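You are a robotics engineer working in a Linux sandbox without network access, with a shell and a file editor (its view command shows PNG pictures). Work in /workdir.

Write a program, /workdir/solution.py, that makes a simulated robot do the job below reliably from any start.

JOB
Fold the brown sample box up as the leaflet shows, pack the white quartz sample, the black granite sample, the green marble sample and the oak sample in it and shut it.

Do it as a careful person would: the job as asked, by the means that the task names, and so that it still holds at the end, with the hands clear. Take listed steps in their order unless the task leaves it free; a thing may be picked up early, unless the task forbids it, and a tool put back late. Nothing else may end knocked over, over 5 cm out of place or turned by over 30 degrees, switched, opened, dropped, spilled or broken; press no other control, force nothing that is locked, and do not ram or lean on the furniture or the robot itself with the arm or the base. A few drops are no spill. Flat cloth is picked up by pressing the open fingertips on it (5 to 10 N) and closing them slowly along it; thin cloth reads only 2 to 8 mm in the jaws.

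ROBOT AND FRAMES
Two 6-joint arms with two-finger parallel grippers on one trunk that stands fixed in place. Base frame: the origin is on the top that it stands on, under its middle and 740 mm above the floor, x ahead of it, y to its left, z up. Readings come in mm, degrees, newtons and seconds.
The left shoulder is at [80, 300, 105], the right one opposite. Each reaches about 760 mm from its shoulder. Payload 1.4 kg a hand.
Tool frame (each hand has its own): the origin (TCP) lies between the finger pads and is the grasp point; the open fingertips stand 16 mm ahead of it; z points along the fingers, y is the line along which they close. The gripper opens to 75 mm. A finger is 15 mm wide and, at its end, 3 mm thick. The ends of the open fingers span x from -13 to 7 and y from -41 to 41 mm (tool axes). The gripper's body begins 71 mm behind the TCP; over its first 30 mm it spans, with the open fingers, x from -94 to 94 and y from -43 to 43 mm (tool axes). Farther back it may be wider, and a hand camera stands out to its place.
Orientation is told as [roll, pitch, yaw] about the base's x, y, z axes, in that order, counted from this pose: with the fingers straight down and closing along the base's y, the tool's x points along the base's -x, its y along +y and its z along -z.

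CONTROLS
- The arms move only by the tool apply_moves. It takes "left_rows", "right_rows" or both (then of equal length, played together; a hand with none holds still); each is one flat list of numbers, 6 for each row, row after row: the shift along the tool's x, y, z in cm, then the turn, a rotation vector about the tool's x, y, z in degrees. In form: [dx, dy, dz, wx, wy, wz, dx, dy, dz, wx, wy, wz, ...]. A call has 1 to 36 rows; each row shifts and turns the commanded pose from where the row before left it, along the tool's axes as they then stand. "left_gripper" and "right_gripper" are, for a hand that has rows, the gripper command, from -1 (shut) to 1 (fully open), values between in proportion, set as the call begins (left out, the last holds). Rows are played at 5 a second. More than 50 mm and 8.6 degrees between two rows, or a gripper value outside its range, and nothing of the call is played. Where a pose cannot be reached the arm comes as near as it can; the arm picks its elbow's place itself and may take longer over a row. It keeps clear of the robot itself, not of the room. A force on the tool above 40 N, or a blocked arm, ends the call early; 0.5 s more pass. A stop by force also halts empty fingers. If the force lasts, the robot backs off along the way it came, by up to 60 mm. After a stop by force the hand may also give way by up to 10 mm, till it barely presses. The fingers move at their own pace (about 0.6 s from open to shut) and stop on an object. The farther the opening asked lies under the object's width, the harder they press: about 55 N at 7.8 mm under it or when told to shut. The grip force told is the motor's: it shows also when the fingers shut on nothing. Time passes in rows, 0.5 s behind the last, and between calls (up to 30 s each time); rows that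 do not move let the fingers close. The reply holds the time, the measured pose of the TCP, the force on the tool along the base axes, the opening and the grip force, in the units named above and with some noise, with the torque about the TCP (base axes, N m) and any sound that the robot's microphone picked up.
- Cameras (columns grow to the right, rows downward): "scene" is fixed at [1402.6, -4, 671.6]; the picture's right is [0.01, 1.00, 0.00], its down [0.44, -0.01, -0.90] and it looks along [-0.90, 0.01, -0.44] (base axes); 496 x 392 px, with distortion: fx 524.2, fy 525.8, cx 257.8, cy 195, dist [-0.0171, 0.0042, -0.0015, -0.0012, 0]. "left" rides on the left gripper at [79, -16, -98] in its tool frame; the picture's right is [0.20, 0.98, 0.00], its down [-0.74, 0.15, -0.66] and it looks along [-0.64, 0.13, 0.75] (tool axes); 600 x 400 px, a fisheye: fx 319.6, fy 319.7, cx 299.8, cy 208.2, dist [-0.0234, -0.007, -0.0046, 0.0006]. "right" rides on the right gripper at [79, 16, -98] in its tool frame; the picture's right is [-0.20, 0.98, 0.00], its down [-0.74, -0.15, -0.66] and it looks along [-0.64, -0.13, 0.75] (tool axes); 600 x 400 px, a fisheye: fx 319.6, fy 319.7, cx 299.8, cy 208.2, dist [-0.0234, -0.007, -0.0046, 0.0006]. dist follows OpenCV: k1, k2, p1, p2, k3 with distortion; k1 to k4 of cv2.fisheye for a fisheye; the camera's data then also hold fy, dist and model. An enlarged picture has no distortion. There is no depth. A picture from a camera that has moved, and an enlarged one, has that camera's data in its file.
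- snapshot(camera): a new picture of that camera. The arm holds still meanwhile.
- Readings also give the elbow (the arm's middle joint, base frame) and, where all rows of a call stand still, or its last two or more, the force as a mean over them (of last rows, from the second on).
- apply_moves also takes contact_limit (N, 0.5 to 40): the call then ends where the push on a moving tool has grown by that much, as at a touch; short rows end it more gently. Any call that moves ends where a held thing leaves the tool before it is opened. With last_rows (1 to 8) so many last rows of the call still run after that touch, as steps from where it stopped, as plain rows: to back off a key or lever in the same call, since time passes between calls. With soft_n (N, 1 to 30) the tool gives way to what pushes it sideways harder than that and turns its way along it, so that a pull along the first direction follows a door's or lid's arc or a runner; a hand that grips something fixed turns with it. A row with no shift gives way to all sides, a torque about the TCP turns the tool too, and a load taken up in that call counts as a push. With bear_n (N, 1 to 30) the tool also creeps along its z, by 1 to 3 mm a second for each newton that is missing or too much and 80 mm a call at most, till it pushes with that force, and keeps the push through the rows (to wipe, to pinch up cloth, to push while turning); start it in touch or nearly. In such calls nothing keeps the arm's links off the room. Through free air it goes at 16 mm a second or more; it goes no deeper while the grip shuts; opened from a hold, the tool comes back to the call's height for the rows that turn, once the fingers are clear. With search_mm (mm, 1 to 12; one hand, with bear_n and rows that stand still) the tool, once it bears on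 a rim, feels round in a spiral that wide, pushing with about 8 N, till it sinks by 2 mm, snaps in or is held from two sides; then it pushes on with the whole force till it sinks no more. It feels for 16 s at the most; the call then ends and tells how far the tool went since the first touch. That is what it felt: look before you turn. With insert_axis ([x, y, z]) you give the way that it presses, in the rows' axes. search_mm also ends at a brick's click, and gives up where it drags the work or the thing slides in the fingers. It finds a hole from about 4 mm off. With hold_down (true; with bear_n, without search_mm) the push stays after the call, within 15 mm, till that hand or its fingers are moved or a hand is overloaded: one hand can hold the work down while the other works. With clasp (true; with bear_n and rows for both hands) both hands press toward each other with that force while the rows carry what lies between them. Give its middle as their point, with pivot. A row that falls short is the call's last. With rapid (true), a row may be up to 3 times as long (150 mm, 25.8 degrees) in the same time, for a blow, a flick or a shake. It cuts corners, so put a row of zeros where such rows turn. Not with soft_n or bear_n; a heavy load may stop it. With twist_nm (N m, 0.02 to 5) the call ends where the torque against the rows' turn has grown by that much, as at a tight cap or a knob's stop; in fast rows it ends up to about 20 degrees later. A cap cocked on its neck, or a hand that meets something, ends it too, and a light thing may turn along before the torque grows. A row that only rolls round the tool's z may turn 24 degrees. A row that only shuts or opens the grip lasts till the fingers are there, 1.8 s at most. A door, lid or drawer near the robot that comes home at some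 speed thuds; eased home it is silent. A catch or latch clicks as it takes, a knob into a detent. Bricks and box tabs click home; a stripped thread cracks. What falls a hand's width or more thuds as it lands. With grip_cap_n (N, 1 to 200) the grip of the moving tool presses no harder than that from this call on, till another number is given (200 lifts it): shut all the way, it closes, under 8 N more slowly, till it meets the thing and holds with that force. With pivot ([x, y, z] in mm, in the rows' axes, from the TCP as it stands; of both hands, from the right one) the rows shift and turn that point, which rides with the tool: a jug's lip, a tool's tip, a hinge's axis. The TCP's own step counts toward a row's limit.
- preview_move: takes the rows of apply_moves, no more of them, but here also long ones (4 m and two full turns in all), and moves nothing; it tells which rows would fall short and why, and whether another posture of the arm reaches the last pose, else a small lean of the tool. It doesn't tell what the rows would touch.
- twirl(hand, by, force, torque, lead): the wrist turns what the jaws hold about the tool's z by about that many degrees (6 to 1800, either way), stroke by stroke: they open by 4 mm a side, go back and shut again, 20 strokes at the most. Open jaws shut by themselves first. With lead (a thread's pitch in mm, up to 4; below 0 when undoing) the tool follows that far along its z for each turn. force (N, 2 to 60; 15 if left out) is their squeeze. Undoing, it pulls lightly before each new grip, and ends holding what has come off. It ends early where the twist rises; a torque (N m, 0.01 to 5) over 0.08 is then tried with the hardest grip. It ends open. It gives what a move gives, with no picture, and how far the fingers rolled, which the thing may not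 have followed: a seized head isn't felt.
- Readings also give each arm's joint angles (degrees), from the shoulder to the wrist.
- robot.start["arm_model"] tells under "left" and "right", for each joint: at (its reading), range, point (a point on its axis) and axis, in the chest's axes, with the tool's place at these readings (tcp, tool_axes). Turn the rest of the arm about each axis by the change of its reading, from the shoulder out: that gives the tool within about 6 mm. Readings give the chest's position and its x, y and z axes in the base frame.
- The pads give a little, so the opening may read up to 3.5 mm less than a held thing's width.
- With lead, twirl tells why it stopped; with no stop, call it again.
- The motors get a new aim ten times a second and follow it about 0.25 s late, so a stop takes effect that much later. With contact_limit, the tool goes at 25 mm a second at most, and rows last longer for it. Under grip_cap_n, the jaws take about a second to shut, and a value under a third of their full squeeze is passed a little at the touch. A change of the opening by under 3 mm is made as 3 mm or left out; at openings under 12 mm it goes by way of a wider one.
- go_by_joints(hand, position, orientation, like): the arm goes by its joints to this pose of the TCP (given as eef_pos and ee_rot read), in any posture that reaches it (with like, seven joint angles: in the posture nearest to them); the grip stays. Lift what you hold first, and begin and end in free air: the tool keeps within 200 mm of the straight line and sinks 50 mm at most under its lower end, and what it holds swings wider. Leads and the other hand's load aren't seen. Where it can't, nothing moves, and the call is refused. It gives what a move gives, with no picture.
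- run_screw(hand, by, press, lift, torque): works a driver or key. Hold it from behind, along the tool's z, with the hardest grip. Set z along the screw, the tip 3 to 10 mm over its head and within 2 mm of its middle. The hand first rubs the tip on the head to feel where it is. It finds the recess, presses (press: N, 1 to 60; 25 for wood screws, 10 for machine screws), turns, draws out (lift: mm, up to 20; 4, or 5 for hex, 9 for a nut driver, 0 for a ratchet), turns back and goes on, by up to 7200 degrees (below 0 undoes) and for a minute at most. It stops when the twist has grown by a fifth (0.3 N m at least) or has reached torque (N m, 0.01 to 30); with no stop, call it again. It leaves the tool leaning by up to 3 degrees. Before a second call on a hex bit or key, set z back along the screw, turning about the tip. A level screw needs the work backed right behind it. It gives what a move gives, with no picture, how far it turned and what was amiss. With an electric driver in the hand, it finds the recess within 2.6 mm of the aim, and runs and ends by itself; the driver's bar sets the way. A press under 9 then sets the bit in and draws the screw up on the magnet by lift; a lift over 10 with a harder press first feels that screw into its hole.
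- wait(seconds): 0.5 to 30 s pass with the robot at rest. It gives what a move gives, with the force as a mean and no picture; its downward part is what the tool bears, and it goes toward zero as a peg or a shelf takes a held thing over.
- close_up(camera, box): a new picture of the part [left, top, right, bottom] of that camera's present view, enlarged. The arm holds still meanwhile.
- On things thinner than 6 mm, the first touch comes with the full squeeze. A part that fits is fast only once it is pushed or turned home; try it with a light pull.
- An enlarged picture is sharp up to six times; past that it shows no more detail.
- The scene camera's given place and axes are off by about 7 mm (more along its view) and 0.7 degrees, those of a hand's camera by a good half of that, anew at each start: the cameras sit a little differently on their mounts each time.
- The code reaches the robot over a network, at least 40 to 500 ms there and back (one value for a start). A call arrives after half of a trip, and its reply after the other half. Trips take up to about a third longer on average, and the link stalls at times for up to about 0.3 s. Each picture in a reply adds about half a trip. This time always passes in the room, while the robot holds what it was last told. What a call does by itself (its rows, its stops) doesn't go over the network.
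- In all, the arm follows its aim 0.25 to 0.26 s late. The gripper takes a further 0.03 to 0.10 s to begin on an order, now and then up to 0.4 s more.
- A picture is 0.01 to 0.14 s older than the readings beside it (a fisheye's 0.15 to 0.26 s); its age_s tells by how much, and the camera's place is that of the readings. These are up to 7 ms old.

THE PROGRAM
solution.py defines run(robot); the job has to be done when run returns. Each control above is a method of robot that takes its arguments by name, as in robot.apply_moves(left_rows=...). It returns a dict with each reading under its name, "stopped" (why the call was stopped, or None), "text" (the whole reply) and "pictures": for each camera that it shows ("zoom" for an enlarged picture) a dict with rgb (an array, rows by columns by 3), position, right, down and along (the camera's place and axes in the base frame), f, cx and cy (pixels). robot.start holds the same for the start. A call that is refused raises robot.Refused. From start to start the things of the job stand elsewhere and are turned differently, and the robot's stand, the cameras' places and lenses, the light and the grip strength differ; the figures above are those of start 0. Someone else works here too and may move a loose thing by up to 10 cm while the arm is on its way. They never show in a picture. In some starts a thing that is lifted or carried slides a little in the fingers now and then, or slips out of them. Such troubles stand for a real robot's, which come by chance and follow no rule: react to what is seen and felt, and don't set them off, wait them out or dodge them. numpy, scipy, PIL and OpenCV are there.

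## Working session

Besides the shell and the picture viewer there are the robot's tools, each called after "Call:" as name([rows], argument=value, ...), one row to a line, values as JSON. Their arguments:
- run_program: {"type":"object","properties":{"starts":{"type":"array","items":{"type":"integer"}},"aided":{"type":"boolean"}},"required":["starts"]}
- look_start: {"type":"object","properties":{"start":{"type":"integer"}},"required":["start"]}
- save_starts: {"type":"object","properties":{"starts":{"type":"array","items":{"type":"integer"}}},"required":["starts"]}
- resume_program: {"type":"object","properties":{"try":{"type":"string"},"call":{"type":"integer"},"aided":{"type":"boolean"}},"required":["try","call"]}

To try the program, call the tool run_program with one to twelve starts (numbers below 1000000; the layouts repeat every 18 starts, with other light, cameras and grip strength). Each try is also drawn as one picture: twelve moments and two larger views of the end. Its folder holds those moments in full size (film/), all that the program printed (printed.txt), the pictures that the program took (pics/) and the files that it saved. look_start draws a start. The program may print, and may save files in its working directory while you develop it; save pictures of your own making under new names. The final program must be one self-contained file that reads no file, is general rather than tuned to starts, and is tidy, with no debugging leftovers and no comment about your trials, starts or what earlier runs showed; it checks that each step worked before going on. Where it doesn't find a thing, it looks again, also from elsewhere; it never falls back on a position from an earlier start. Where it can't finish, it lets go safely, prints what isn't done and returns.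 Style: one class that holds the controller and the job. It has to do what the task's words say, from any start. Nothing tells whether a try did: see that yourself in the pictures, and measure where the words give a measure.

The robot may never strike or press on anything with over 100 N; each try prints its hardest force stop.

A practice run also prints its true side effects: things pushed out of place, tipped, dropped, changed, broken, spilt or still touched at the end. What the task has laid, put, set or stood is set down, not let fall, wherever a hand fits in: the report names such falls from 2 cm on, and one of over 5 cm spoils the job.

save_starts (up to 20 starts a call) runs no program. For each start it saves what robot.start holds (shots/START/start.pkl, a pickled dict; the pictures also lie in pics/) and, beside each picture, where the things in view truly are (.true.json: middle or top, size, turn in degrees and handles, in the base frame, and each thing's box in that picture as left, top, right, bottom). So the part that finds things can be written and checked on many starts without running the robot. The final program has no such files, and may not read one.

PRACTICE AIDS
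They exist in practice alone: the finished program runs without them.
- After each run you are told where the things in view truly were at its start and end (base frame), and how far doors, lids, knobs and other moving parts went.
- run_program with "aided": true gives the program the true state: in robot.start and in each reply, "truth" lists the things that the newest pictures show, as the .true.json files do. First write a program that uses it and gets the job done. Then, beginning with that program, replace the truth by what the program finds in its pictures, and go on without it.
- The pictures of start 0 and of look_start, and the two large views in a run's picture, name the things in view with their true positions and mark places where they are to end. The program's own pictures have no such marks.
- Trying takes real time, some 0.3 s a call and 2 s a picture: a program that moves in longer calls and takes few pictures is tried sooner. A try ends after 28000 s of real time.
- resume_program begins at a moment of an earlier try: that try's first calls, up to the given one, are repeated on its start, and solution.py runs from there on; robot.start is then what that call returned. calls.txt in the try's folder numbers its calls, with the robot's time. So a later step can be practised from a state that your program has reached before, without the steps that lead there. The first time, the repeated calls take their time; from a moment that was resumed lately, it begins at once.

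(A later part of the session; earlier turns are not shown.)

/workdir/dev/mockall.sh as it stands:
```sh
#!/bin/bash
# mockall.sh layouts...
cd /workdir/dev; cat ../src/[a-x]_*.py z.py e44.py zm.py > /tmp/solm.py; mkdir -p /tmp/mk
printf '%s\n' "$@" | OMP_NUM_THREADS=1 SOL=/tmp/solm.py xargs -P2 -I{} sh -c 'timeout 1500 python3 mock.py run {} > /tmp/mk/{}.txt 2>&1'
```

```bash
cd /workdir && cat src/f_plan.py src/h_job.py
```

```text
    # -------------------------------------------------------------------------------- finding room

    def in_room(self, aim):
        return carried(aim, *frame_of(self.place))

    def in_box(self, aim):
        axes, origin = frame_of(self.place)
        return carried(aim, axes.T, -origin @ axes)

    def gap_to_things(self, middles):
        """An arm's least gap to the robot and to what stands on the table, but for the box."""
        tips = middles[..., FIRST_FINGER:FIRST_FINGER + 2, :]
        gaps = [gap_to_robot(middles), gap_to_table(middles), np.where(tips[..., 2] < 16, looked_up(self.to_void, tips), 999).min(-1)]
        for field, height in ((self.to_thing, LOW_THINGS), (self.to_tall, TALL_THINGS)):
            aside, above = looked_up(field, middles[..., 2:, :]), middles[..., 2:, 2] - height
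            gaps.append((np.hypot(aside.clip(0), above.clip(0)) + np.maximum(aside, above).clip(max=0) - RADII[2:]).min(-1))
        return np.min(gaps, 0)

    def gap_to_all(self, middles):
        axes, origin = frame_of(self.place)
        return np.minimum(self.gap_to_things(middles), gap_to_box((middles[..., 2:, :] - origin) @ axes, RADII[2:], self.angles))

    def gap_round_box(self, places, angles, creases=(), slid=True):
        """The box's least gap, at each of these places, to things and to the table's edge; and that to the robot's mounts
        of the card that stands up or hangs on these creases. Unless the box is slid there, only the latter card counts."""
        flat, points = card_points(angles)
        axes, origin = frame_of(places)
        placed = origin[:, None] + points @ np.swapaxes(axes, 1, 2)
        moving, borne = np.array([hangs_on(name, creases) for name in POINT_OWNERS]), length(flat[:, :2] - [0, 10]) < 120
        things = np.where(points[:, 2] < LOW_THINGS + 20, looked_up(self.to_thing, placed), looked_up(self.to_tall, placed))
        high = placed[:, moving | slid & (points[:, 2] > 5), None, :2]
        return np.min([things[:, moving | slid].min(1, initial=999), looked_up(self.to_void, placed[:, borne]).min(1),
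                       (length(high - MOUNTS[:, :2]) - MOUNTS[:, 2]).min((1, 2), initial=999)], 0)

    def ways_to(self, hand, goal):
        """Joint paths [way, step, joint] from a hand's aim to a goal, what each costs, and the arm's balls."""
        first, last, rest = (joints_for(hand, aim) for aim in (self.aim[hand], goal, REST[hand]))
        middle, swing = (first + last) / 2, np.arange(6) == 0
        paths, costs = [], []
        for via, rise in product((middle, np.where(swing, first, last), np.where(swing, last, first), rest), (0, 7, 15, 26, 40)):
            lift = np.array([0, -rise, 0, 0, 0, 0])
            corners = np.array([first, first + lift, via + lift, last + lift, last])
            covered = np.r_[0, np.cumsum(length(np.diff(corners, axis=0)) + 1e-3)]
            paths.append(np.stack([np.interp(np.linspace(0, covered[-1], 121), covered, joint) for joint in corners.T], 1))
            costs.append(covered[-1] / 50)
        paths = np.array(paths)
        middles = balls(hand, paths[:, ::4], max(self.jaws(hand), goal.jaws))
        before_foot = dot(middles[:, :, FIRST_HAND - 1] - FOOT[hand], toward(paths[:, ::4, 0]))
        gaps = np.minimum(self.gap_to_all(middles), before_foot - 20)
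        tips = middles[:, :, FIRST_FINGER]
        wanted = np.min([gaps[:, end] + length(tips - tips[:, end]) / 5 for end in ([0], [-1])], 0).clip(max=22)
        return paths, np.array(costs) + (wanted - gaps).max(1).clip(0), middles

    def travel(self, goals):
        """Takes hands through free air to their aims, by the shortest of some ways that keep clear of everything.
        Tells whether there was one."""
        options, goals = {}, {hand: goal for hand, goal in goals.items() if length(goal.tip - self.aim[hand].tip) > .1}
        if not goals:
            return True
        for hand in HANDS:
            if hand in goals:
                options[hand] = self.ways_to(hand, goals[hand])
            else:
                options[hand] = None, np.zeros(2), np.array(bulk(hand, self.aim[hand])[1:])[:, None]
        (_, left_costs, left), (_, right_costs, right) = options.values()
        gaps = np.array([gap_between_arms(way, right) for way in left])
        if len(goals) == 1:
            gaps[:] = gaps.min(int('left' in goals), keepdims=True)
        wanted = np.minimum(gaps[0, 0, [0, -1]].min() - 1, 15)
        costs = left_costs[:, None] + right_costs + 4 * (wanted - gaps.min(-1)).clip(0)
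        if not costs.min() < 45:
            return False
        chosen = dict(zip(HANDS, np.unravel_index(costs.argmin(), costs.shape)))
        poses = {hand: forward(hand, options[hand][0][chosen[hand]]) for hand in goals}
        rows = np.max([np.maximum(length(np.diff(tips, axis=0)) / 42, length(turn_of(np.swapaxes(axes[1:], 1, 2) @ axes[:-1])) / 7)
                       for tips, axes in poses.values()], 0).cumsum()
        picks = np.searchsorted(rows, np.linspace(0, rows[-1], 2 + int(rows[-1]))[1:-1]).tolist() + [119]
        self.move({hand: [Aim(tips[k + 1], axes[k + 1], goals[hand].jaws) for k in picks[:-1]] + [goals[hand]]
                   for hand, (tips, axes) in poses.items()}, mm=50, still=2)
        return True

    def go_to(self, goals):
        """Takes hands to their aims. One that has none, and does not hold the box, goes to its rest."""
        rests = {hand: REST[hand]._replace(jaws=self.aim[hand].jaws) for hand in HANDS if not self.holding or hand == self.worker}
        if not self.travel({**rests, **goals}):
            for hand in 2 * list(rests):
                self.travel({hand: rests[hand]})
            if not self.travel(goals):
                raise RuntimeError('there is no free way for the hands')

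    def rehearse(self, step, angles):
        """The aims [style, aim] that a step's manoeuvre would go through, and the ways to hold the box for it."""
        present, self.angles, aims = self.angles, angles, {}
        for hand, styles in step.styles.items():
            ways = []
            for style in styles:
                self.rehearsal = []
                step.script(*style)
                ways.append(stacked(self.rehearsal))
            aims[hand] = stacked(ways)
        self.angles, self.rehearsal = present, None
        return Plan(step, angles, aims, step.holds and step.holds(angles))

    def room_of(self, hand, ways, place):
        """The room that a hand has along each of these ways in the box's frame, and its balls as asked for."""
        ways = carried(ways, *frame_of(place))
        room = 3 * spare(joints_for(hand, ways)).min(-1)
        near = np.flatnonzero(room > -15)
        reach, standing, asked = bulk(hand, picked(ways, near))
        room[near] = np.min([3 * reach, self.gap_to_things(standing), gap_to_robot(asked, 10)], 0).min(-1, initial=AMPLE)
        return room, dict(zip(near, np.stack([standing, asked], 1)))

    def choose(self, plan, place):
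        """The hand, the style and the hold that leave the most room for a step with the box at this place."""
        best = Choice(-15., None, None, None, None)
        for hand, aims in plan.aims.items():
            rooms, bulks = self.room_of(hand, aims, place)
            if plan.holds and rooms.max() > best.room:
                hardest = length(aims.push[0, :, :2]).argmax()
                holds = bearing(plan.holds, aims.push[0, hardest])
                hold_rooms, hold_bulks = self.room_of(OTHER[hand], holds, place)
            for style in np.argsort(-rooms)[:3]:
                room, hold = rooms[style], None
                if plan.holds and room > best.room:
                    twists = abs(np.cross(aims.tip[style, hardest] - holds.tip[:, -1], aims.push[style, hardest])[:, 2])
                    in_line = np.where(twists < twists.min() + 120, hold_rooms, -99)
                    good = np.flatnonzero(in_line > max(best.room, min(room, in_line.max()) - 20))
                    if not len(good):
                        continue
                    held = np.array([hold_bulks[index][:, -1:] for index in good])
                    close = np.argsort(length(bulks[style][1, :, FIRST_HAND] - held[:, 1, 0, FIRST_HAND].mean(0)))[:12:2]
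                    gaps = np.minimum(gap_between_arms(bulks[style][:, close], held).min((1, 2)), hold_rooms[good])
                    hold = good[gaps.argmax()]
                    room = min(room, gaps.max(), gap_between_arms(bulks[style][:, None], hold_bulks[hold][:, -1:]).min())
                if room > best.room:
                    best = Choice(room, hand, plan.step.styles[hand][style], picked(aims, style), plan.holds and picked(plan.holds, hold))
        return best

    def room_for(self, plan, place):
        return min(self.choose(plan, place).room, self.gap_round_box(place[None], plan.angles, plan.step.result, slid=False)[0])

    def reach_at(self, places, plan, moments=6):
        """A quick upper bound of the room that a step has at each of these places."""
        axes, origin = frame_of(places[:, None])
        best = np.full(len(places), -99.)
        for hand, aims in plan.aims.items():
            for style in range(len(aims.tip)):
                rooms = np.full(len(places), AMPLE)
                for moment in np.linspace(0, aims.tip.shape[1] - 1, moments).astype(int):
                    left = rooms > best.clip(0)
                    aim = carried(picked(aims, (style, moment)), axes[left, 0], origin[left, 0])
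                    rooms[left] = np.minimum(rooms[left], 3 * spare(joints_for(hand, aim)))
                best = np.maximum(best, np.where(rooms > 0, rooms, -99))
        return best

    def handles(self):
        """The walls by which the box can be taken."""
        return [90 - 90 * sign for sign, name in NAME.items() if self.angles[f'{name} side'] > 55] + [FRONT] * self.locked

    def moving_plan(self, way):
        if self.handles():
            script, styles = self.carry, [(wall, along, lean) for wall, along in product(self.handles(), (1, -1))
                                          for lean in ((0, 20, 35, 50) if wall == FRONT else (0, 12, 25))
                                          if clear_of_box(on_wall(wall, along, lean, 32), self.angles, LID_PANELS) > 5]
        else:
            script, styles = self.drag, list(product((0, 170), range(0, 360, 45), (90, -90)))
        return self.rehearse(Step('move the box', partial(script, way), dict.fromkeys(HANDS, styles), None, {}), self.angles)

    def grip_rooms(self, places, wanted, here):
        """The room [grip, x, y, yaw] that each grip for moving the box has at the wanted places."""
        plan, rooms = self.moving_plan(np.array([self.place, self.place])), []
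        for hand, aims in plan.aims.items():
            for index, style in enumerate(plan.step.styles[hand]):
                room = np.full(wanted.shape, np.nan)
                room = self.known_rooms.setdefault((hand, style), room) if self.handles() else room
                room[here] = np.nan
                new = wanted & np.isnan(room)
                ways = carried(picked(aims, (index, [0, aims.tip.shape[1] // 2])), *frame_of(places[new][:, None]))
                room[new] = self.room_of(hand, ways._replace(jaws=ways.jaws + 0 * ways.tip[..., 0]), ZERO)[0]
                rooms.append(np.where(wanted, room, -99))
                room[here] = np.nan
        return np.array(rooms)

    def routes(self):
        """The places that the box can be slid to, what the way to each costs, and a function that tells that way as far
        as its first grip lasts. Flat card cannot be turned."""
        places = PLACES.copy() if self.handles() else PLACES[:, :, :1] * [1, 1, 0] + self.place[2] * UP
        here = np.unravel_index(apart(places, self.place).argmin(), places.shape[:3])
        places[here], listed = self.place, places.reshape(-1, 3)
        gaps = self.gap_round_box(listed, self.angles).reshape(places.shape[:3])
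        gaps[here] = ENOUGH
        rooms = np.minimum(self.grip_rooms(places, gaps > -12, here), gaps + 9)
        usable = rooms > -3
        usable[(slice(None), *here)] = rooms[(slice(None), *here)] > -15
        spots = np.r_[np.arange(len(listed)), np.flatnonzero(usable) % len(listed)]
        nodes, tolls = np.full(usable.shape, -1), 1 + ((ENOUGH - rooms[usable]).clip(0) / 4) ** 2
        nodes[usable] = held = np.arange(len(listed), len(spots))
        edges = [(spots[held], held, REGRIP + tolls), (held, spots[held], tolls)]
        for stride in product((-1, 0, 1), repeat=3):
            beside = np.roll(nodes, stride, (1, 2, 3))[usable]
            far = apart(listed[spots[beside]], listed[spots[held]]) / 20
            near = (beside >= 0) & (far > 0) & (far < 5) & (places.shape[2] > 1 or not stride[2])
            edges.append((held[near], beside[near], (far * tolls)[near]))
        starts, ends, weights = map(np.concatenate, zip(*edges))
        start = np.ravel_multi_index(here, gaps.shape)
        costs, before = csgraph.dijkstra(csr_matrix((weights, (starts, ends)), (len(spots),) * 2), indices=start, return_predecessors=True)
        reached = np.flatnonzero(np.isfinite(costs[:len(listed)]))

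        def first_leg(goal):
            node, leg = reached[apart(listed[reached], goal).argmin()], []
            while node != start:
                leg, node = [listed[spots[node]]] + leg if node >= len(listed) else [], before[node]
            return np.array(leg or [self.place, goal])

        return listed[reached], costs[reached], first_leg

    def find_place(self, plans, places, costs):
        """The place that serves the first of these steps and as many of those after it as can be, and its merit."""
        bounds, shortlists = AMPLE, []
        for plan in plans:
            bounds = np.minimum(bounds, self.gap_round_box(places, plan.angles, plan.step.result))
            places, costs, bounds = places[bounds > 0], costs[bounds > 0], bounds[bounds > 0]
            bounds = np.minimum(bounds, self.reach_at(places, plan))
            places, costs, bounds = places[bounds > 0], costs[bounds > 0], bounds[bounds > 0]
            if not len(places):
                break
            shortlists.append((places, bounds, 2 * len(shortlists) - costs / (10 if self.handles() else 3)))
        best, found = -99, None
        for count, (places, bounds, merits) in reversed(list(enumerate(shortlists, 1))):
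            order, hopes = list(plans[:count]), bounds.clip(max=ENOUGH + 4) + merits
            for _ in range(150 if count > 1 else 400):
                hopes[bounds.clip(max=ENOUGH) + merits < best + .5] = -99
                index = hopes.argmax()
                if hopes[index] <= -99:
                    break
                room, least = min(bounds[index], ENOUGH), max(best - merits[index], LEAST)
                for turn, plan in enumerate(order):
                    room = min(room, self.choose(plan, places[index]).room)
                    if room <= least:
                        order.insert(0, order.pop(turn))
                        break
                else:
                    best, found = room + merits[index], places[index]
                hopes -= (ENOUGH - room) / 2 * np.exp(-(apart(places, places[index]) / 50) ** 2)
                hopes[index] = -99
        return found, best

    # -------------------------------------------------------------------------------- the steps

    def front_steps(self, angles):
        """Like the other lists of steps, this gives them in groups. Within a group their order is free."""
        flips, on_floor = either_hand((1, -1)), partial(presses, [(0, 25)], 12)
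        beside = {sign: partial(presses, [(-25 * sign, 0)], 12) for sign in NAME}
        yield [Step(f'fold the {name} side up', partial(self.fold_side, sign), either_hand((1, -1), (0, -45, 45)),
                    partial(presses, [(-25 * sign, y) for y in (0, -40, 40)], 12), {f'{name} side': (78, 69)})
               for sign, name in NAME.items() if max(angles[f'{name} {which} ear'] for which in END.values()) < 25]
        yield [Step(f'fold the {name} {which} ear in', partial(self.fold_ear, sign, end), either_hand(),
                    partial(presses, [(-35 * sign, -20 * end)], 12), {f'{name} {which} ear': (88, 72) if end < 0 else (93, 84)})
               for (sign, name), (end, which) in product(NAME.items(), END.items())]
        if angles['front wall'] < 22:
            yield [Step('crease the wall top', self.crease_top, flips, on_floor, {'wall top': (62, 35)})]
            yield [Step('fold the front wall up', self.raise_front, flips, partial(presses, [(0, 5)], 12),
                        {'front wall': (45, 22), 'wall top': (50, 0), 'left side': (79, 0), 'right side': (79, 0)})]
        yield [Step(words, partial(self.nudge_side, sign), flips, beside[sign], {f'{name} side': (79, 75)}) for sign, name in NAME.items()
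               if self.tries[words := f'set the {name} side upright'] <= self.tries['lock the front wall']]
        yield [Step('lock the front wall', self.lock_front, flips, on_floor, {name: (angle, 999) for name, angle in LOCKED.items()})]

    def lid_steps(self, angles):
        on_floor = partial(presses, [(0, -40), (0, -5)], 12)
        wings = [Step(f'bend the {name} wing', partial(self.roll_wing, sign), either_hand((0, 15, 30)), on_floor,
                      {f'{name} lid wing': (70, 55), 'back wall': (38, 0)}) for sign, name in NAME.items()]
        flap = Step('bend the flap', self.roll_flap, either_hand((1, -1), (0, 20)), on_floor, {'lid flap': (58, 40), 'back wall': (22, -9)})
        if not all(is_done(step, angles) for step in wings + [flap]):
            yield [Step('fold the back wall up', self.raise_back, either_hand((1, -1), (20, 35, 50)), None, {'back wall': (38, 25)})]
        yield wings
        yield [flap]
        yield [Step(f'set the {name} wing', partial(self.press_wing, sign), either_hand((0, 90, 180, 270), (0, 15, 25)),
                    lambda angles, sign=sign: presses([(-40 * sign, 112)], 12, {**angles, 'back wall': 0, 'lid': 0}),
                    {f'{name} lid wing': (98, 88), 'back wall': (15, -9)}) for sign, name in NAME.items()]

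    def grip_on(self, name, hand, lean):
        """The best grip on a sample with this hand, for putting it down at this lean, and the room that it has."""
        x, y, yaw = self.samples[name]
        turns = list(product((0, 12), yaw + np.arange(0, 360, 90)))
        grips = [Aim(np.array([x, y, TRAY_FLOOR + GRIP_HEIGHT]), tool(turn, lean + more, turn + 180), 62.) for more, turn in turns]
        rooms = self.room_of(hand, stacked([stacked([raised(grip, 40), raised(grip, 70)]) for grip in grips]), ZERO)[0]
        reach, middles, _ = bulk(hand, stacked(grips))
        others = np.array([(*place[:2], TRAY_FLOOR) for other, place in self.sample_places().items() if other != name] + [999 * UP])
        gaps = np.minimum(gap_between(middles, RADII, others, np.full(len(others), 26)), clear_of_box(self.in_box(stacked(grips)), self.angles))
        rooms = np.min([rooms, 3 * reach, gap_to_robot(middles), 2 * gaps + 5], 0)
        best = np.argmax(rooms.clip(max=ENOUGH) + rooms / 10 - np.array(turns)[:, 0] / 2)
        return rooms[best], grips[best]

    def packing_steps(self, angles):
        for name in [name for name in SLOTS if name not in self.packed]:
            styles, rooms = {}, {(hand, lean): self.grip_on(name, hand, lean)[0] for hand, lean in product(HANDS, PICK_LEANS)}
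            for (hand, lean), room in rooms.items():
                if room > np.clip(max(rooms.values()) - 5, -15, LEAST):
                    for heading in (0, 90, 180, 270):
                        if clear_of_box(Aim(np.array([*SLOTS[name], CARD + GRIP_HEIGHT]), tool(heading, lean, heading + 180), 54.), angles) > 1:
                            styles.setdefault(hand, []).append((heading, lean))
            if not styles:
                raise RuntimeError(f'no hand reaches the {name} sample')
            yield [Step(f'pack the {name} sample', partial(self.put_in, SLOTS[name]), styles, None, {}, name)]

    def shutting_steps(self, angles):
        on_front = presses([(0, 3.5 - HALF)], 8, {**angles, 'back wall': 90, 'lid': 48}, WALL + 2)
        yield [Step('fold the lid up', self.fold_lid, either_hand((0, 180)), lambda _: on_front, {'back wall': (42, 25), 'lid': (18, 8)})]
        styles = [(heading, to, 90 + to) for heading in range(0, 360, 45) for to in (-60, -90, -120)]
        ajar = {**angles, 'back wall': 90, 'lid': 70, 'lid flap': 100}
        step = Step('shut the lid', self.shut_lid, {'left': styles}, lid_lifts, {'back wall': (90, 80), 'lid': (88, 80), 'lid flap': (90, None)})
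        gaps = clear_of_box(self.rehearse(step, ajar).aims['left'], ajar)[:, 3]
        yield [step._replace(styles=dict.fromkeys(HANDS, [style for style, gap in zip(styles, gaps) if gap > 0]))]
        yield [Step('press the lid home', self.press_lid, either_hand((1, -1)), None, {'lid': (90, 88)})]

    def groups_left(self, angles):
        """The groups of steps still to do, each with the angles that those before it will leave."""
        for groups in [self.front_steps] * (not self.locked) + [self.lid_steps, self.packing_steps, self.shutting_steps]:
            for group in groups(angles):
                if group := [step for step in group if step.sample or not is_done(step, angles)]:
                    yield group, angles
                    angles = reduce(after, group, angles)

    def plans_left(self, first):
        """The plans of the next few steps after this one."""
        steps = ((step, reduce(after, group[:index], angles)) for group, angles in self.groups_left(after(self.angles, first))
                 for index, step in enumerate(group) if step.words != first.words)
        return [self.rehearse(step, angles) for step, angles in islice(steps, 8)]

    # -------------------------------------------------------------------------------- the job

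    def get_ready(self):
        """Draws the hands in, and finds the box, the samples and what else is on the table."""
        self.lenses = {camera: self.shot_of(camera, picture) for camera, picture in self.reading['pictures'].items()}
        for hand in HANDS:
            self.resync(hand)
        self.move({hand: [drawn_in(hand, SIDE[hand] * azimuth_of(self.aim[hand].tip - FOOT[hand]))] for hand in HANDS})
        shots = [self.lenses[hand] for hand in HANDS] + self.survey()
        self.map_table(shots)
        self.find_box(shots)
        self.map_table(shots + self.find_samples(list(SLOTS), self.tray_middle()))

    def make_room(self, group):
        """Slides the box to where the hands can do one of these steps, unless they can where it is. Gives that step's plan."""
        plans, goal = [self.rehearse(step, self.angles) for step in group], None
        for _ in range(8):
            rooms = [self.room_for(plan, self.place) for plan in plans]
            room, plan = max(rooms), plans[np.argmax(rooms)]
            if room >= FAIR and (goal is None or not self.handles()) or room > 0 and goal is not None and apart(goal, self.place) < 25:
                return plan
            places, costs, first_leg = self.routes()
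            if goal is None:
                chains = [[plan] + self.plans_left(plan.step) * bool(self.handles()) for plan in plans]
                goal = max((self.find_place(chain, places, costs) for chain in chains), key=lambda found: found[1])[0]
                if room > 0 and (goal is None or max(self.room_for(plan, goal) for plan in plans) < room + 3):
                    return plan
                if goal is None:
                    raise RuntimeError('there is no room for it')
            self.carry_out(self.moving_plan(first_leg(goal)))
            self.inspect([])
        raise RuntimeError('the box does not get to its place')

    def box_has_stayed(self, *cameras):
        place = self.place
        self.track([self.snap(camera) for camera in cameras])
        return apart(self.place, place) < 15

    def fetch(self, name, hand, lean):
        """Picks a sample up, after a look at it from just above."""
        for _ in range(3):
            grip = self.grip_on(name, hand, lean)[1]
            self.go_to({hand: raised(grip, 70)})
            blocks = self.blocks_in(self.snap(hand), grip.tip, 24)
            if not blocks or blocks[0].merit < 5 or not looks_like(blocks[0].shares, name, self.packed):
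                self.find_samples([name for name in SLOTS if name not in self.packed], grip.tip)
                raise RuntimeError(f'the {name} sample is not where it was')
            self.samples[name] = blocks[0].place
            grip, hover = self.grip_on(name, hand, lean)[1], grip
            if length(grip.tip - hover.tip) < 10 and length(turn_of(grip.axes.T @ hover.axes)) < 20:
                break
        self.move({hand: [raised(grip, 30), raised(grip, 10), grip]}, mm=15)
        self.move({hand: [grip._replace(jaws=0.)]}, still=4)
        if not self.has_sample():
            raise RuntimeError(f'the {name} sample is not in the hand')
        self.carrying = name, grip
        self.move({hand: [raised(grip, 62)._replace(jaws=0.)]}, mm=20)

    def put_back(self):
        """After a mishap with a sample: sets it down where it came from, or finds it if it has slipped out."""
        name, grip = self.carrying
        if self.has_sample():
            self.go_to({self.worker: raised(grip, 62)._replace(jaws=0.)})
            self.set_down(self.in_box(grip))
        else:
            self.carrying = None
            self.find_samples([name], self.pose(self.worker)[0])

    def carry_out(self, plan):
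        """Does a step with the hands that have the most room for it. They look before they touch the box."""
        choice = self.choose(plan, self.place)
        if not choice.hand:
            raise RuntimeError(f'there is no room to {plan.step.words}')
        self.worker, self.level, helper = choice.hand, 0., OTHER[choice.hand]
        if plan.step.sample:
            self.fetch(plan.step.sample, self.worker, choice.style[1])
        if choice.hold:
            hold = [picked(choice.hold, index) for index in range(len(choice.hold.tip))]
            self.go_to({helper: self.in_room(hold[0])})
            if not self.box_has_stayed('scene', helper):
                raise RuntimeError('the box has been moved')
            self.move({helper: [self.in_room(aim) for aim in hold[1:]]}, mm=20)
            self.holding = self.aim[helper]
            if plan.step.holds is lid_lifts:
                self.angles = {**self.angles, 'back wall': 90, 'lid': 70}
        self.go_to({self.worker: self.in_room(picked(choice.aims, 0))})
        if not self.box_has_stayed(*['scene'] * (not self.holding), self.worker):
            raise RuntimeError('the box has been moved')
        plan.step.script(*choice.style)
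        if plan.step.sample:
            self.packed.append(plan.step.sample)
            del self.samples[plan.step.sample]
        if self.holding:
            hold, self.holding = self.holding, None
            self.move({helper: [raised(hold, 0), raised(hold, 80 - hold.tip[2])]})

    def back_off(self):
        """After a mishap: eases the hands, frees them from the card and takes them up."""
        self.holding, self.squeeze = None, FULL_GRIP
        for hand in sorted(HANDS, key=lambda hand: hand != self.worker):
            aim = Aim(*self.pose(hand), self.aim[hand].jaws if self.carrying else max(self.aim[hand].jaws, 24))
            with suppress(RuntimeError):
                if aim.tip[2] < 150:
                    self.move({hand: [aim]}, still=2)
                    self.move({hand: [raised(drawn_back(aim, 25), 10), raised(drawn_back(aim, 40), max(20, 65 - aim.tip[2]))]}, mm=15)
            self.resync(hand)
        if self.carrying:
            self.put_back()

    def attempt(self, group):
        """Does one step of a group and measures what has come of it."""
        step, creases = group[0], []
        try:
            plan = self.make_room(group)
            step = plan.step
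            creases = [name for name, (_, least) in step.result.items() if least is not None]
            self.carry_out(plan)
            self.angles = after(self.angles, step)
        except RuntimeError as trouble:
            print(f'Trying to {step.words}: {trouble}.')
            self.back_off()
        self.tries[step.words] += 1
        self.inspect([name for name in creases if not (self.locked and name in LOCKED)])

    def run(self):
        words = 'find the box and the samples'
        try:
            self.get_ready()
            while group := next(self.groups_left(self.angles), [None])[0]:
                words = max((step.words for step in group), key=self.tries.__getitem__)
                if self.tries[words] >= MOST_TRIES:
                    raise RuntimeError('it has not worked in several tries')
                self.attempt(group)
        except (RuntimeError, self.robot.Refused) as trouble:
            print(f'Not done: could not {words} or go on from there, since {trouble}.')
            with suppress(RuntimeError):
                self.back_off()
        with suppress(RuntimeError):
            self.go_to({})


def run(robot):
    BoxPacker(robot).run()
```

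```bash
cd /workdir && (nohup dev/mockall.sh 1 2 5 6 8 9 11 12 13 15 17 0 3 4 7 10 14 16 > /tmp/mockall.out 2>&1 &) ; cat src/a_geometry.py src/b_box.py
```

```text
"""Folds a flat mailer box as its leaflet shows, packs four samples in it and shuts it.

Lengths are in mm, angles in degrees, forces in N. Points are in the base frame unless they are said
to be in the box's frame: origin in the middle of its floor, X to its right, Y toward its lid.
"""
import re
from collections import Counter, namedtuple
from contextlib import suppress
from functools import partial, reduce
from itertools import islice, product

import cv2
import numpy as np
from scipy import ndimage, optimize
from scipy.sparse import csgraph, csr_matrix
from scipy.spatial.transform import Rotation

# ------------------------------------------------------------------------------------ geometry

EX, EY, UP = np.eye(3)
ZERO = np.zeros(3)
DOWN = np.diag([-1., 1., -1.])


def cos_sin(degrees):
    return np.cos(np.radians(degrees)), np.sin(np.radians(degrees))


def wrap(degrees):
    return (degrees + 180) % 360 - 180


def length(vectors):
    return np.sqrt(dot(vectors, vectors))


def dot(a, b):
    return np.einsum('...i,...i', a, b)


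def toward(azimuth):
    c, s = cos_sin(azimuth)
    return np.stack([c, s, 0 * c], -1)


def azimuth_of(vector):
    return np.degrees(np.arctan2(vector[..., 1], vector[..., 0]))


def turn_by(vectors):
    if np.ndim(vectors) == 1:
        return cv2.Rodrigues(np.radians(vectors))[0]
    return Rotation.from_rotvec(np.radians(vectors).reshape(-1, 3)).as_matrix().reshape(*vectors.shape, 3)


def turn_of(axes):
    return np.degrees(Rotation.from_matrix(axes).as_rotvec())


def tool(heading, lean=0., lean_to=0.):
    """Axes of a hand that points down, its camera behind `heading`, its wrist leant toward `lean_to`."""
    return turn_by(lean * toward(lean_to + 90)) @ turn_by(heading * UP) @ DOWN


def fingers(along, edge):
    """Axes of a hand whose fingers point `along`, with their straight edge toward `edge`."""
    x = edge - along * (edge @ along)
    x = x / length(x)
    return np.stack([x, np.cross(along, x), along], 1)


# ------------------------------------------------------------------------------------ the arms

HANDS = ('left', 'right')
OTHER = {'left': 'right', 'right': 'left'}
SIDE = {'left': 1, 'right': -1}
FOOT = {hand: np.array([60., 300. * SIDE[hand], 105.]) for hand in HANDS}
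LOW = np.array([-148., -88., 2., -88., -88., -118.])
HIGH = np.array([148., 118., 175., 88., 88., 118.])
STIFFNESS = np.array([80., 80., 80., 10., 10., 10.])          # N m / rad
MOST_TRAIL = np.array([9., 9., 9., 13.5, 13.5, 13.5])         # joints that trail their command by more count as blocked
UPPER_ARM, FOREARM, FOREARM_BEND, WRIST_LINK = 264., 252.24, 13.76, 74.
FULL_GRIP = 200.
TIP = np.array([-3., 0., 16.])                                # the fingertips' middle, from the TCP
WRIST_TO_TIP = np.array([44., 0., 166.3]) + TIP


def links(hand, joints):
    """Origins [..., 5, 3] and axes [..., 5, 3, 3] of foot, upper arm, forearm, wrist and fingertips."""
    swing, q2, q3, q4, q5, q6 = np.moveaxis(joints, -1, 0)
    out, side = toward(swing), toward(swing + 90)

    def pitched(angle):
        c, s = cos_sin(angle[..., None])
        return np.stack([c * out - s * UP, side, s * out + c * UP], -1)

    foot, upper, fore, wrist = map(pitched, (0 * q2, q2, q2 + q3 - FOREARM_BEND, q2 + q3 + q4))
    (c5, s5), (c6, s6) = cos_sin(q5[..., None]), cos_sin(q6[..., None])
    across = c5 * side - s5 * wrist[..., 2]
    tip = np.stack([c6 * wrist[..., 0] + s6 * across, c6 * across - s6 * wrist[..., 0],
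                    c5 * wrist[..., 2] + s5 * side], -1)
    steps = [FOOT[hand] + 0 * out, 20 * out, UPPER_ARM * upper[..., 2],
             FOREARM * fore[..., 2] + WRIST_LINK * wrist[..., 2], tip @ WRIST_TO_TIP]
    return np.cumsum(np.stack(steps, -2), -2), np.stack([foot, upper, fore, wrist, tip], -3)


def forward(hand, joints):
    origins, axes = links(hand, joints)
    return origins[..., 4, :], axes[..., 4, :, :]


def inverse(hand, tip, axes):
    """Joint angles for a pose of the fingertips; not a number where it lies beyond the arm's length."""
    wrist = tip - axes @ WRIST_TO_TIP - FOOT[hand]
    swing = azimuth_of(wrist)
    out, side, x, z = toward(swing), toward(swing + 90), axes[..., 0], axes[..., 2]
    pitch = np.degrees(np.arctan2(dot(z, out), z[..., 2]))
    pitch = (pitch + 45) % 360 - 45
    c, s = cos_sin(pitch)
    far, high = dot(wrist, out) - WRIST_LINK * s - 20, wrist[..., 2] - WRIST_LINK * c
    cosine = (far ** 2 + high ** 2 - UPPER_ARM ** 2 - FOREARM ** 2) / (2 * UPPER_ARM * FOREARM)
    bend = np.arccos(np.where(abs(cosine) <= 1, cosine, np.nan))
    q2 = np.degrees(np.arctan2(far, high) - np.arctan2(FOREARM * np.sin(bend), UPPER_ARM + FOREARM * np.cos(bend)))
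    q3 = np.degrees(bend) + FOREARM_BEND
    level = c[..., None] * out - s[..., None] * UP
    q5 = np.degrees(np.arcsin(np.clip(dot(z, side), -1, 1)))
    q6 = np.degrees(np.arctan2(dot(np.cross(level, x), z), dot(level, x)))
    return np.stack([swing, q2, q3, pitch - q2 - q3, q5, q6], -1)


def joints_for(hand, aim):
    """Joint angles for aims. Where its wrist would bend too far, a hand leans toward its foot: more so high up."""
    joints = inverse(hand, aim.tip, aim.axes)
    lean = np.clip(1.3 * np.nan_to_num(joints[..., 3] - 82), 0, np.interp(aim.tip[..., 2], [45, 75], [2, 15]))
    return inverse(hand, aim.tip, turn_by(lean[..., None] * toward(joints[..., 0] - 90)) @ aim.axes)


def spare(joints):
    """How far the joints are from their limits."""
    return np.nan_to_num(np.minimum(joints - LOW, HIGH - joints), nan=-99.).min(-1)


def levers(hand, joints):
    """Joint torques (N m) for each newton of push at the fingertips, and for each N m of twist."""
    origins, axes = links(hand, joints)
    points = origins[..., [0, 1, 2, 3, 3, 3], :]
    points[..., 3, :] -= WRIST_LINK * axes[..., 3, :, 2]
    side = axes[..., 0, :, 1]
    about = np.stack([axes[..., 0, :, 2], side, side, side, -axes[..., 3, :, 0], axes[..., 4, :, 2]], -2)
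    return np.cross(about, origins[..., 4:, :] - points) / 1000, about


def bent(hand, joints, push, twist):
    """The joint angles to ask for, so that the soft arm stands at `joints` while it pushes and twists."""
    per_push, per_twist = levers(hand, joints)
    return joints + np.degrees((dot(per_push, push[..., None, :]) + dot(per_twist, twist[..., None, :])) / STIFFNESS)


# An arm's bulk as balls: link, middle in that link's axes, radius. The fingers' balls come last.
BULK = np.array(
    [(0, 0, 0, z, 56) for z in (-65, 0)]
    + [(1, 0, 0, z, 42) for z in (60, 115, 170, 220, 264)]
    + [(2, -55 + 55 * t, 0, 25 + 227 * t, 37) for t in np.linspace(0, .85, 6)]
    + [(3, 0, 0, -74, 48)] + [(3, x, 0, 0, 42) for x in (-65, -25, 15)]
    + [(4, -41, 0, -145, 33)] + [(4, x, y, -102, 24) for x in (-72, -41, -10) for y in (-22, 22)]
    + [(4, 40, -8, -110, 17), (4, 82, -16, -116, 19)]
    + [(4, x, y * (r - 5), z, r) for x, z, r in ((0, -6, 6), (0, -28, 9), (0, -56, 12), (-25, -30, 9), (-52, -58, 12))
       for y in (-1, 1)], float)
RADII = BULK[:, 4]
FIRST_FOREARM, FIRST_WRIST, FIRST_HAND, FIRST_FINGER = 7, 13, 17, len(BULK) - 10
TABLE_WEIGHT = np.where(np.arange(len(BULK)) < FIRST_FINGER, 1, 3)      # fingers have to come close to the table
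TABLE_GRACE = np.where(BULK[:, 3] == -6, 99, 0)
POLE_RADIUS, POLE_FOOT_RADIUS, POLE_FOOT_HEIGHT = 28., 50., 95.
KEEP_OFF = np.array([(0, 0, 35, 65)] + [(x, side * y, z, radius) for side in (1, -1)
                                        for x, y, z, radius in ((60, 300, 90, 78), (72, 220, 40, 40), (72, 380, 40, 40))], float)


def hand_balls(hand, tip, axes, jaws):
    """Middles [..., ball, 3] of the balls that make up a hand."""
    local = BULK[FIRST_HAND:, 1:4] * [1, SIDE[hand], 1]
    apart = np.sign(local * EY) * (np.arange(FIRST_HAND, len(BULK)) >= FIRST_FINGER)[:, None] / 2
    return tip[..., None, :] + (local + apart * np.asarray(jaws)[..., None, None]) @ np.swapaxes(axes, -1, -2)


def balls(hand, joints, jaws):
    """Middles [..., ball, 3] of the balls that make up an arm."""
    origins, axes = links(hand, np.nan_to_num(joints))
    parts = [origins[..., link, None, :] + BULK[BULK[:, 0] == link, 1:4] @ np.swapaxes(axes[..., link, :, :], -1, -2)
             for link in range(4)]
    return np.concatenate(parts + [hand_balls(hand, origins[..., 4, :], axes[..., 4, :, :], jaws)], -2)


def gap_between(a, radii_a, b, radii_b):
    """The least gap between two sets of balls."""
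    square = dot(a, a)[..., :, None] + dot(b, b)[..., None, :] - 2 * a @ np.swapaxes(b, -1, -2)
    return (np.sqrt(np.maximum(square, 0)) - radii_a[:, None] - radii_b).min((-1, -2))


def gap_between_arms(a, b):
    return gap_between(a[..., 2:, :], RADII[2:], b[..., 2:, :], RADII[2:])


def gap_to_robot(middles, pole=POLE_RADIUS):
    """An arm's least gap to the camera pole, to the zones that the robot keeps its hands out of, and to its own upper arm."""
    return np.min([(length(middles[..., 2:, :2]) - pole - RADII[2:]).min(-1),
                   gap_between(middles[..., FIRST_WRIST:, :], RADII[FIRST_WRIST:], KEEP_OFF[:, :3], KEEP_OFF[:, 3]),
                   gap_between(middles[..., FIRST_HAND:, :], RADII[FIRST_HAND:] + 4, middles[..., 2:FIRST_FOREARM, :], RADII[2:FIRST_FOREARM])], 0)


def gap_to_table(middles):
    return ((middles[..., 2] - RADII) * TABLE_WEIGHT + TABLE_GRACE)[..., 2:].min(-1)


# ------------------------------------------------------------------------------------ the box

CARD = 3.
HALF, WALL = 76.5, 48.                  # the floor's half width between creases; the walls' height
EAR_CREASE, TOP_CREASE, INNER_CREASE = 73.2, -124.5, -131.2
LID_CREASE, FLAP_CREASE, WING_CREASE = 124.5, 267.7, 71.8
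FRONT_END, TAB_END, FLAP_END = -175.5, -178.7, 307.
NAME, END = {-1: 'left', 1: 'right'}, {-1: 'front', 1: 'back'}
FRONT = -90
Panel = namedtuple('Panel', 'parent crease outward outline')


def mirrored(half):
    return half + [(-x, y) for x, y in reversed(half)]


def flat_panels():
    """Each panel of the flat blank: what it hangs on, a point of that crease, its way outward, its outline."""
    panels = {
        'floor': Panel(None, None, None, mirrored([(HALF, -HALF), (HALF, HALF)])),
        'front wall': Panel('floor', (0, -HALF), -EY, mirrored([(75.5, TOP_CREASE), (75.5, -HALF)])),
        'wall top': Panel('front wall', (0, TOP_CREASE), -EY, mirrored([(72.5, INNER_CREASE), (72.5, TOP_CREASE)])),
        'inner wall': Panel('wall top', (0, INNER_CREASE), -EY, mirrored([
            (26, FRONT_END), (26, TAB_END), (58, TAB_END), (58, FRONT_END), (71.7, FRONT_END), (71.7, INNER_CREASE)])),
        'back wall': Panel('floor', (0, HALF), EY, mirrored([(75.5, HALF), (75.5, LID_CREASE)])),
        'lid': Panel('back wall', (0, LID_CREASE), EY, mirrored([(WING_CREASE, LID_CREASE), (WING_CREASE, FLAP_CREASE)])),
        'lid flap': Panel('lid', (0, FLAP_CREASE), EY, mirrored([(66, FLAP_CREASE), (55, FLAP_END)]))}
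    for sign, name in NAME.items():
        def outline(*points):
            return [(sign * x, y) for x, y in points[::sign]]

        side = f'{name} side'
        panels[side] = Panel('floor', (sign * HALF, 0), sign * EX, outline(
            (HALF, -EAR_CREASE), (124.3, -EAR_CREASE), (124.3, EAR_CREASE), (HALF, EAR_CREASE)))
        panels[f'{name} front ear'] = Panel(side, (0, -EAR_CREASE), -EY, outline(
            (78.5, -131.7), (111, -131.7), (122.4, -113), (122.4, -EAR_CREASE), (78.5, -EAR_CREASE)))
        panels[f'{name} back ear'] = Panel(side, (0, EAR_CREASE), EY, outline(
            (78.5, EAR_CREASE), (122.4, EAR_CREASE), (122.4, 110), (113, 129.3), (78.5, 129.3)))
        panels[f'{name} lid wing'] = Panel('lid', (sign * WING_CREASE, 0), sign * EX, outline(
            (WING_CREASE, 131.5), (84, 134), (101, 152), (111, 176), (111, 245), (WING_CREASE, 259)))
    return panels


PANELS = flat_panels()
CREASES = [name for name in PANELS if name != 'floor']
POINT_OWNERS = [name for name, panel in PANELS.items() for _ in range(2 * len(panel.outline) + 1)]
LOCKED = {'front wall': 90, 'wall top': 85, 'inner wall': 95,
          **{f'{name} {part}': 89 for name in NAME.values() for part in ('side', 'front ear')}}


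def hangs_on(name, creases):
    return name in creases or name != 'floor' and hangs_on(PANELS[name].parent, creases)


LID_PANELS = [name for name in PANELS if hangs_on(name, ['back wall'])]


def folded(angles):
    """For each panel the turn and the shift that take it from the flat blank to its place in the box's frame."""
    places = {'floor': (np.eye(3), ZERO)}
    for name in CREASES:
        panel = PANELS[name]
        point = np.array([*panel.crease, CARD / 2])
        turn = turn_by(angles[name] * np.array([panel.outward[1], -panel.outward[0], 0]))
        axes, shift = places[panel.parent]
        places[name] = axes @ turn, axes @ (point - turn @ point) + shift
    return places


def card_points(angles):
    """Points spread over the card: where they lie on the flat blank, and where they are in the box's frame."""
    flat, places = [], folded(angles)
    for name, panel in PANELS.items():
        corners = np.array([(x, y, CARD / 2) for x, y in panel.outline])
        flat.append(np.vstack([corners, (corners + np.roll(corners, 1, 0)) / 2, corners.mean(0)]))
    return np.vstack(flat), np.vstack([points @ places[name][0].T + places[name][1] for name, points in zip(PANELS, flat)])


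def on_strip(wall, bend, along):
    """How far out and how high a point on the outside of the inner wall is, from the front wall's crease."""
    parts = np.array([(WALL, wall), (TOP_CREASE - INNER_CREASE, wall + min(bend, 90)), (along, wall + bend), (CARD / 2, wall + bend - 90)])
    c, s = cos_sin(parts[:, 1])
    return parts[:, 0] @ c, parts[:, 0] @ s + CARD / 2


def on_lid(back, lid):
    """For these angles of the back wall and the lid: the middle of the lid's crease, and the ways along and into it."""
    c, s = cos_sin(back)
    origin = np.array([0, HALF + WALL * c, CARD / 2 + WALL * s])
    c, s = cos_sin(back + lid)
    return origin, np.array([0, c, s]), np.array([0, -s, c])


def gap_to_box(middles, radii, angles, names=PANELS):
    """The least gap between balls, given in the box's frame, and these panels."""
    places, gaps = folded(angles), []
    for name in names:
        axes, shift = places[name]
        outline = np.array(PANELS[name].outline)
        flat = (middles - shift) @ axes
        beyond = flat - np.clip(flat, [*outline.min(0), 0], [*outline.max(0), CARD])
        gaps.append((length(beyond) - radii).min(-1))
    return np.min(gaps, 0)


# A pose of the fingertips, with the force and the torque (N m) that they exert and the opening of the jaws.
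Aim = namedtuple('Aim', 'tip axes jaws push twist', defaults=[0., ZERO, ZERO])


def raised(aim, by):
    return Aim(aim.tip + by * UP, aim.axes, aim.jaws)


def drawn_back(aim, by):
    return Aim(aim.tip - by * aim.axes[:, 2], aim.axes, aim.jaws)


def by_finger(point, axes, jaws, finger, push=ZERO):
    """The aim that puts the pad of one finger (1 or -1 along the tool's y) on a point."""
    lever = axes[:, 1] * finger * jaws / 2
    return Aim(point - lever, axes, jaws, push, np.cross(lever, push) / 1000)


def across(point, outward, flip):
    """Makes aims for jaws that close across a crease, by the place of one finger's pad (1: the outer finger)."""
    azimuth = azimuth_of(outward)

    def aim(far, high, jaws, lean=0., push=(0, 0), finger=1):
        return by_finger(point + far * outward + high * UP, tool(azimuth + 90 * flip, lean, azimuth), jaws,
                         -flip * finger, push[0] * outward + push[1] * UP)
    return aim


def swept(at, angle, lean, along, lift):
    """The aim of shut fingers on the edge of a side at this angle, that push along the side and lift it."""
    c, s = cos_sin(angle)
    return at((WALL - 3) * c + 1.5 * s + 3, WALL * s * (1 - .2 * s ** 2), 0, lean, (-along * c - lift * s, lift * c - along * s))


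def on_wall(wall, way, lean, jaws=0., tilt=0.):
    """The grip on the wall that lies toward the azimuth `wall`, with the box tipped back by `tilt`."""
    turn, hinge, along = turn_by(-tilt * EX), HALF * EY, wall + 90 * way
    tip = toward(wall) * (HALF + jaws / 4 if wall != FRONT else HALF - CARD) + 15 * toward(along) + 22 * UP
    return Aim(hinge + turn @ (tip - hinge), turn @ tool(along + 180, lean, along), jaws)


def behind_lid(heading, back, lid, far=105., off=2., push=ZERO):
    """The aim of a finger on the lid's outside."""
    origin, along, inward = on_lid(back, lid)
    return Aim(origin + far * along - off * inward, tool(heading, np.interp(back + lid, [100, 160], [36, 25]), 90), 0., push)


def stacked(aims):
    return Aim(*(np.array(field, float) for field in zip(*aims)))


def picked(aims, index):
    return Aim(*(field[index] for field in aims))


def carried(aim, axes, origin):
    """Aims that are given in a frame, told in the frame outside."""
    def turned(vectors):
        return dot(axes, vectors[..., None, :])

    return Aim(turned(aim.tip) + origin, axes @ aim.axes, aim.jaws, turned(aim.push), turned(aim.twist))


def frame_of(place):
    """Axes and origin of a thing that stands at (x, y, yaw), or of a stack of them."""
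    place = np.asarray(place, float)
    x = toward(place[..., 2])
    return np.stack([x, toward(place[..., 2] + 90), UP + 0 * x], -1), place * [1, 1, 0]


def shift_to(place, start):
    shift = np.asarray(place) - start
    shift[..., 2] = wrap(shift[..., 2])
    return shift


def apart(places, place):
    """How far the box's walls have to go between places."""
    return length(shift_to(places, place) * [1, 1, 2.])


def bulk(hand, aim):
    """How far an aim is from the joints' limits, and the arm's balls, as it stands and as it is asked to."""
    joints = joints_for(hand, aim)
    asked = bent(hand, np.nan_to_num(joints), aim.push, aim.twist)
    strain = 4 * (MOST_TRAIL - abs(np.nan_to_num(asked - joints))).min(-1)
    return np.min([spare(joints), spare(asked), strain], 0), balls(hand, joints, aim.jaws), balls(hand, asked, aim.jaws)


def clear_of_box(aims, angles, names=PANELS):
    """The least gap between the box and either hand at these aims, leaving out the very fingertips."""
    kept = BULK[FIRST_HAND:, 3] != -6
    return np.min([gap_to_box(hand_balls(hand, aims.tip, aims.axes, aims.jaws)[..., kept, :], RADII[FIRST_HAND:][kept], angles, names)
                   for hand in HANDS], 0)


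def presses(points, force, angles, high=2.):
    """Ways [way, aim] for a hand to hold the card down at one of these points."""
    aims = [Aim(np.array([*point, high]), tool(heading, lean, to), 0., -force * UP) for point in points
            for heading in range(0, 360, 45) for lean in (12, 26, 38) for to in range(0, 360, 45)]
    ways = stacked([stacked([raised(aim, 92 - high * .9), raised(aim, 8), raised(aim, -2), aim]) for aim in aims])
    return picked(ways, clear_of_box(ways, angles)[:, -1] > 4)


def lid_way(heading, angles, last):
    """The aims of a finger that gets behind the lid, raises the back wall by it and bends the lid over to this angle."""
    back, lid = angles['back wall'], min(angles['lid'], last - 10)
    approach = ((185, 5), (160, 22), (135, 14)) if back + lid < 40 else ((135, 45), (130, 28), (125, 14))
    return ([behind_lid(heading, back, lid, far, off) for far, off in approach]
            + [behind_lid(heading, back + t * (90 - back), lid, 130 - 12 * t, 10 - 8 * t) for t in np.linspace(.2, 1, 5)]
            + [behind_lid(heading, 90, angle, push=-UP * angle / 70) for angle in np.linspace(lid, last, 7)[1:]])


def lid_lifts(angles):
    """Ways [way, aim] to hold the lid ajar."""
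    return stacked([stacked(lid_way(heading, angles, 70)) for heading in (0, 180)])


def bearing(hold, push):
    """A hold that also bears against the other hand's push, as far as its own pressure lets it."""
    return hold._replace(push=hold.push + push * [1, 1, 0] * hold.push[..., 2:] / 20)


def drawn_in(hand, outward):
    """A hand held high and near its foot, swung outward by this angle."""
    azimuth = SIDE[hand] * outward
    return Aim(FOOT[hand] * [1, 1, 0] + 235 * toward(azimuth) + 235 * UP, tool(azimuth, 24, azimuth + 180), 75.)


REST = {hand: drawn_in(hand, 25) for hand in HANDS}

# ------------------------------------------------------------------------------------ the samples

SAMPLE, SAMPLE_HEIGHT, TRAY_FLOOR, GRIP_HEIGHT = 45., 20., 4., 6.
SLOTS = {'white quartz': (-30, 32), 'black granite': (30, 32), 'green marble': (-30, -26), 'oak': (30, -26)}
PICK_LEANS = (-12, 0, 12, 24)

# ------------------------------------------------------------------------------------ the table

LEAST, FAIR, ENOUGH, AMPLE = 3., 9., 14., 40.                 # room to make do with, to stay for, to plan with, of no more use
REGRIP = 10.                                                  # what a new grip on the box costs, in strides of PLACES
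CELL = 10.
CELLS = np.stack(np.meshgrid(np.arange(-300, 901, CELL), np.arange(-800, 801, CELL), 0., indexing='ij'), -1)[:, :, 0]
LOW_THINGS, TALL_THINGS = 30., 280.                           # how high they are taken to be
MOUNTS = np.array([(0, 0, POLE_FOOT_RADIUS)] + [(60, side * y, radius) for side in (1, -1) for y, radius in ((225, 45), (300, 56), (375, 45))])
PLACES = np.stack(np.meshgrid(np.arange(140, 501, 20.), np.arange(-300, 301, 20.), np.arange(-180, 180, 10.), indexing='ij'), -1)


def distances_to(cells):
    """For each cell of the table's map, how far it is from the marked cells; below zero within them."""
    if not cells.any():
        return np.full(cells.shape, 999.)
    return CELL * (ndimage.distance_transform_edt(~cells) - ndimage.distance_transform_edt(cells) + cells - .5)


def largest_patch(cells):
    """The largest group of marked cells, with its gaps and bays filled."""
    labels, patch = ndimage.label(ndimage.binary_closing(cells, np.ones((3, 3)), 2))[0], np.zeros(cells.shape, np.uint8)
    if labels.any():
        corners = np.argwhere(labels.T == 1 + np.bincount(labels.ravel())[1:].argmax())
        cv2.fillConvexPoly(patch, cv2.convexHull(corners.astype(np.int32)), 1)
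    return patch > 0


def looked_up(field, points):
    index = ((points[..., :2] - CELLS[0, 0, :2]) / CELL + .5).astype(int)
    return field[index[..., 0].clip(0, field.shape[0] - 1), index[..., 1].clip(0, field.shape[1] - 1)]


# A step of the job: the manoeuvre, its styles for each hand, the ways to hold the box for it (from the box's angles),
# and the angles that it should leave, each with the least that will do, or None where that is not measured.
Step = namedtuple('Step', 'words script styles holds result sample', defaults=[None])
MOST_TRIES = 5
Plan = namedtuple('Plan', 'step angles aims holds')
Choice = namedtuple('Choice', 'room hand style aims hold')


def is_done(step, angles):
    return all(angles[name] >= least for name, (_, least) in step.result.items() if least is not None)


def either_hand(*choices):
    return dict.fromkeys(HANDS, list(product(*choices)))


def after(angles, step):
    return {**angles, **{name: angle for name, (angle, _) in step.result.items()}}
```

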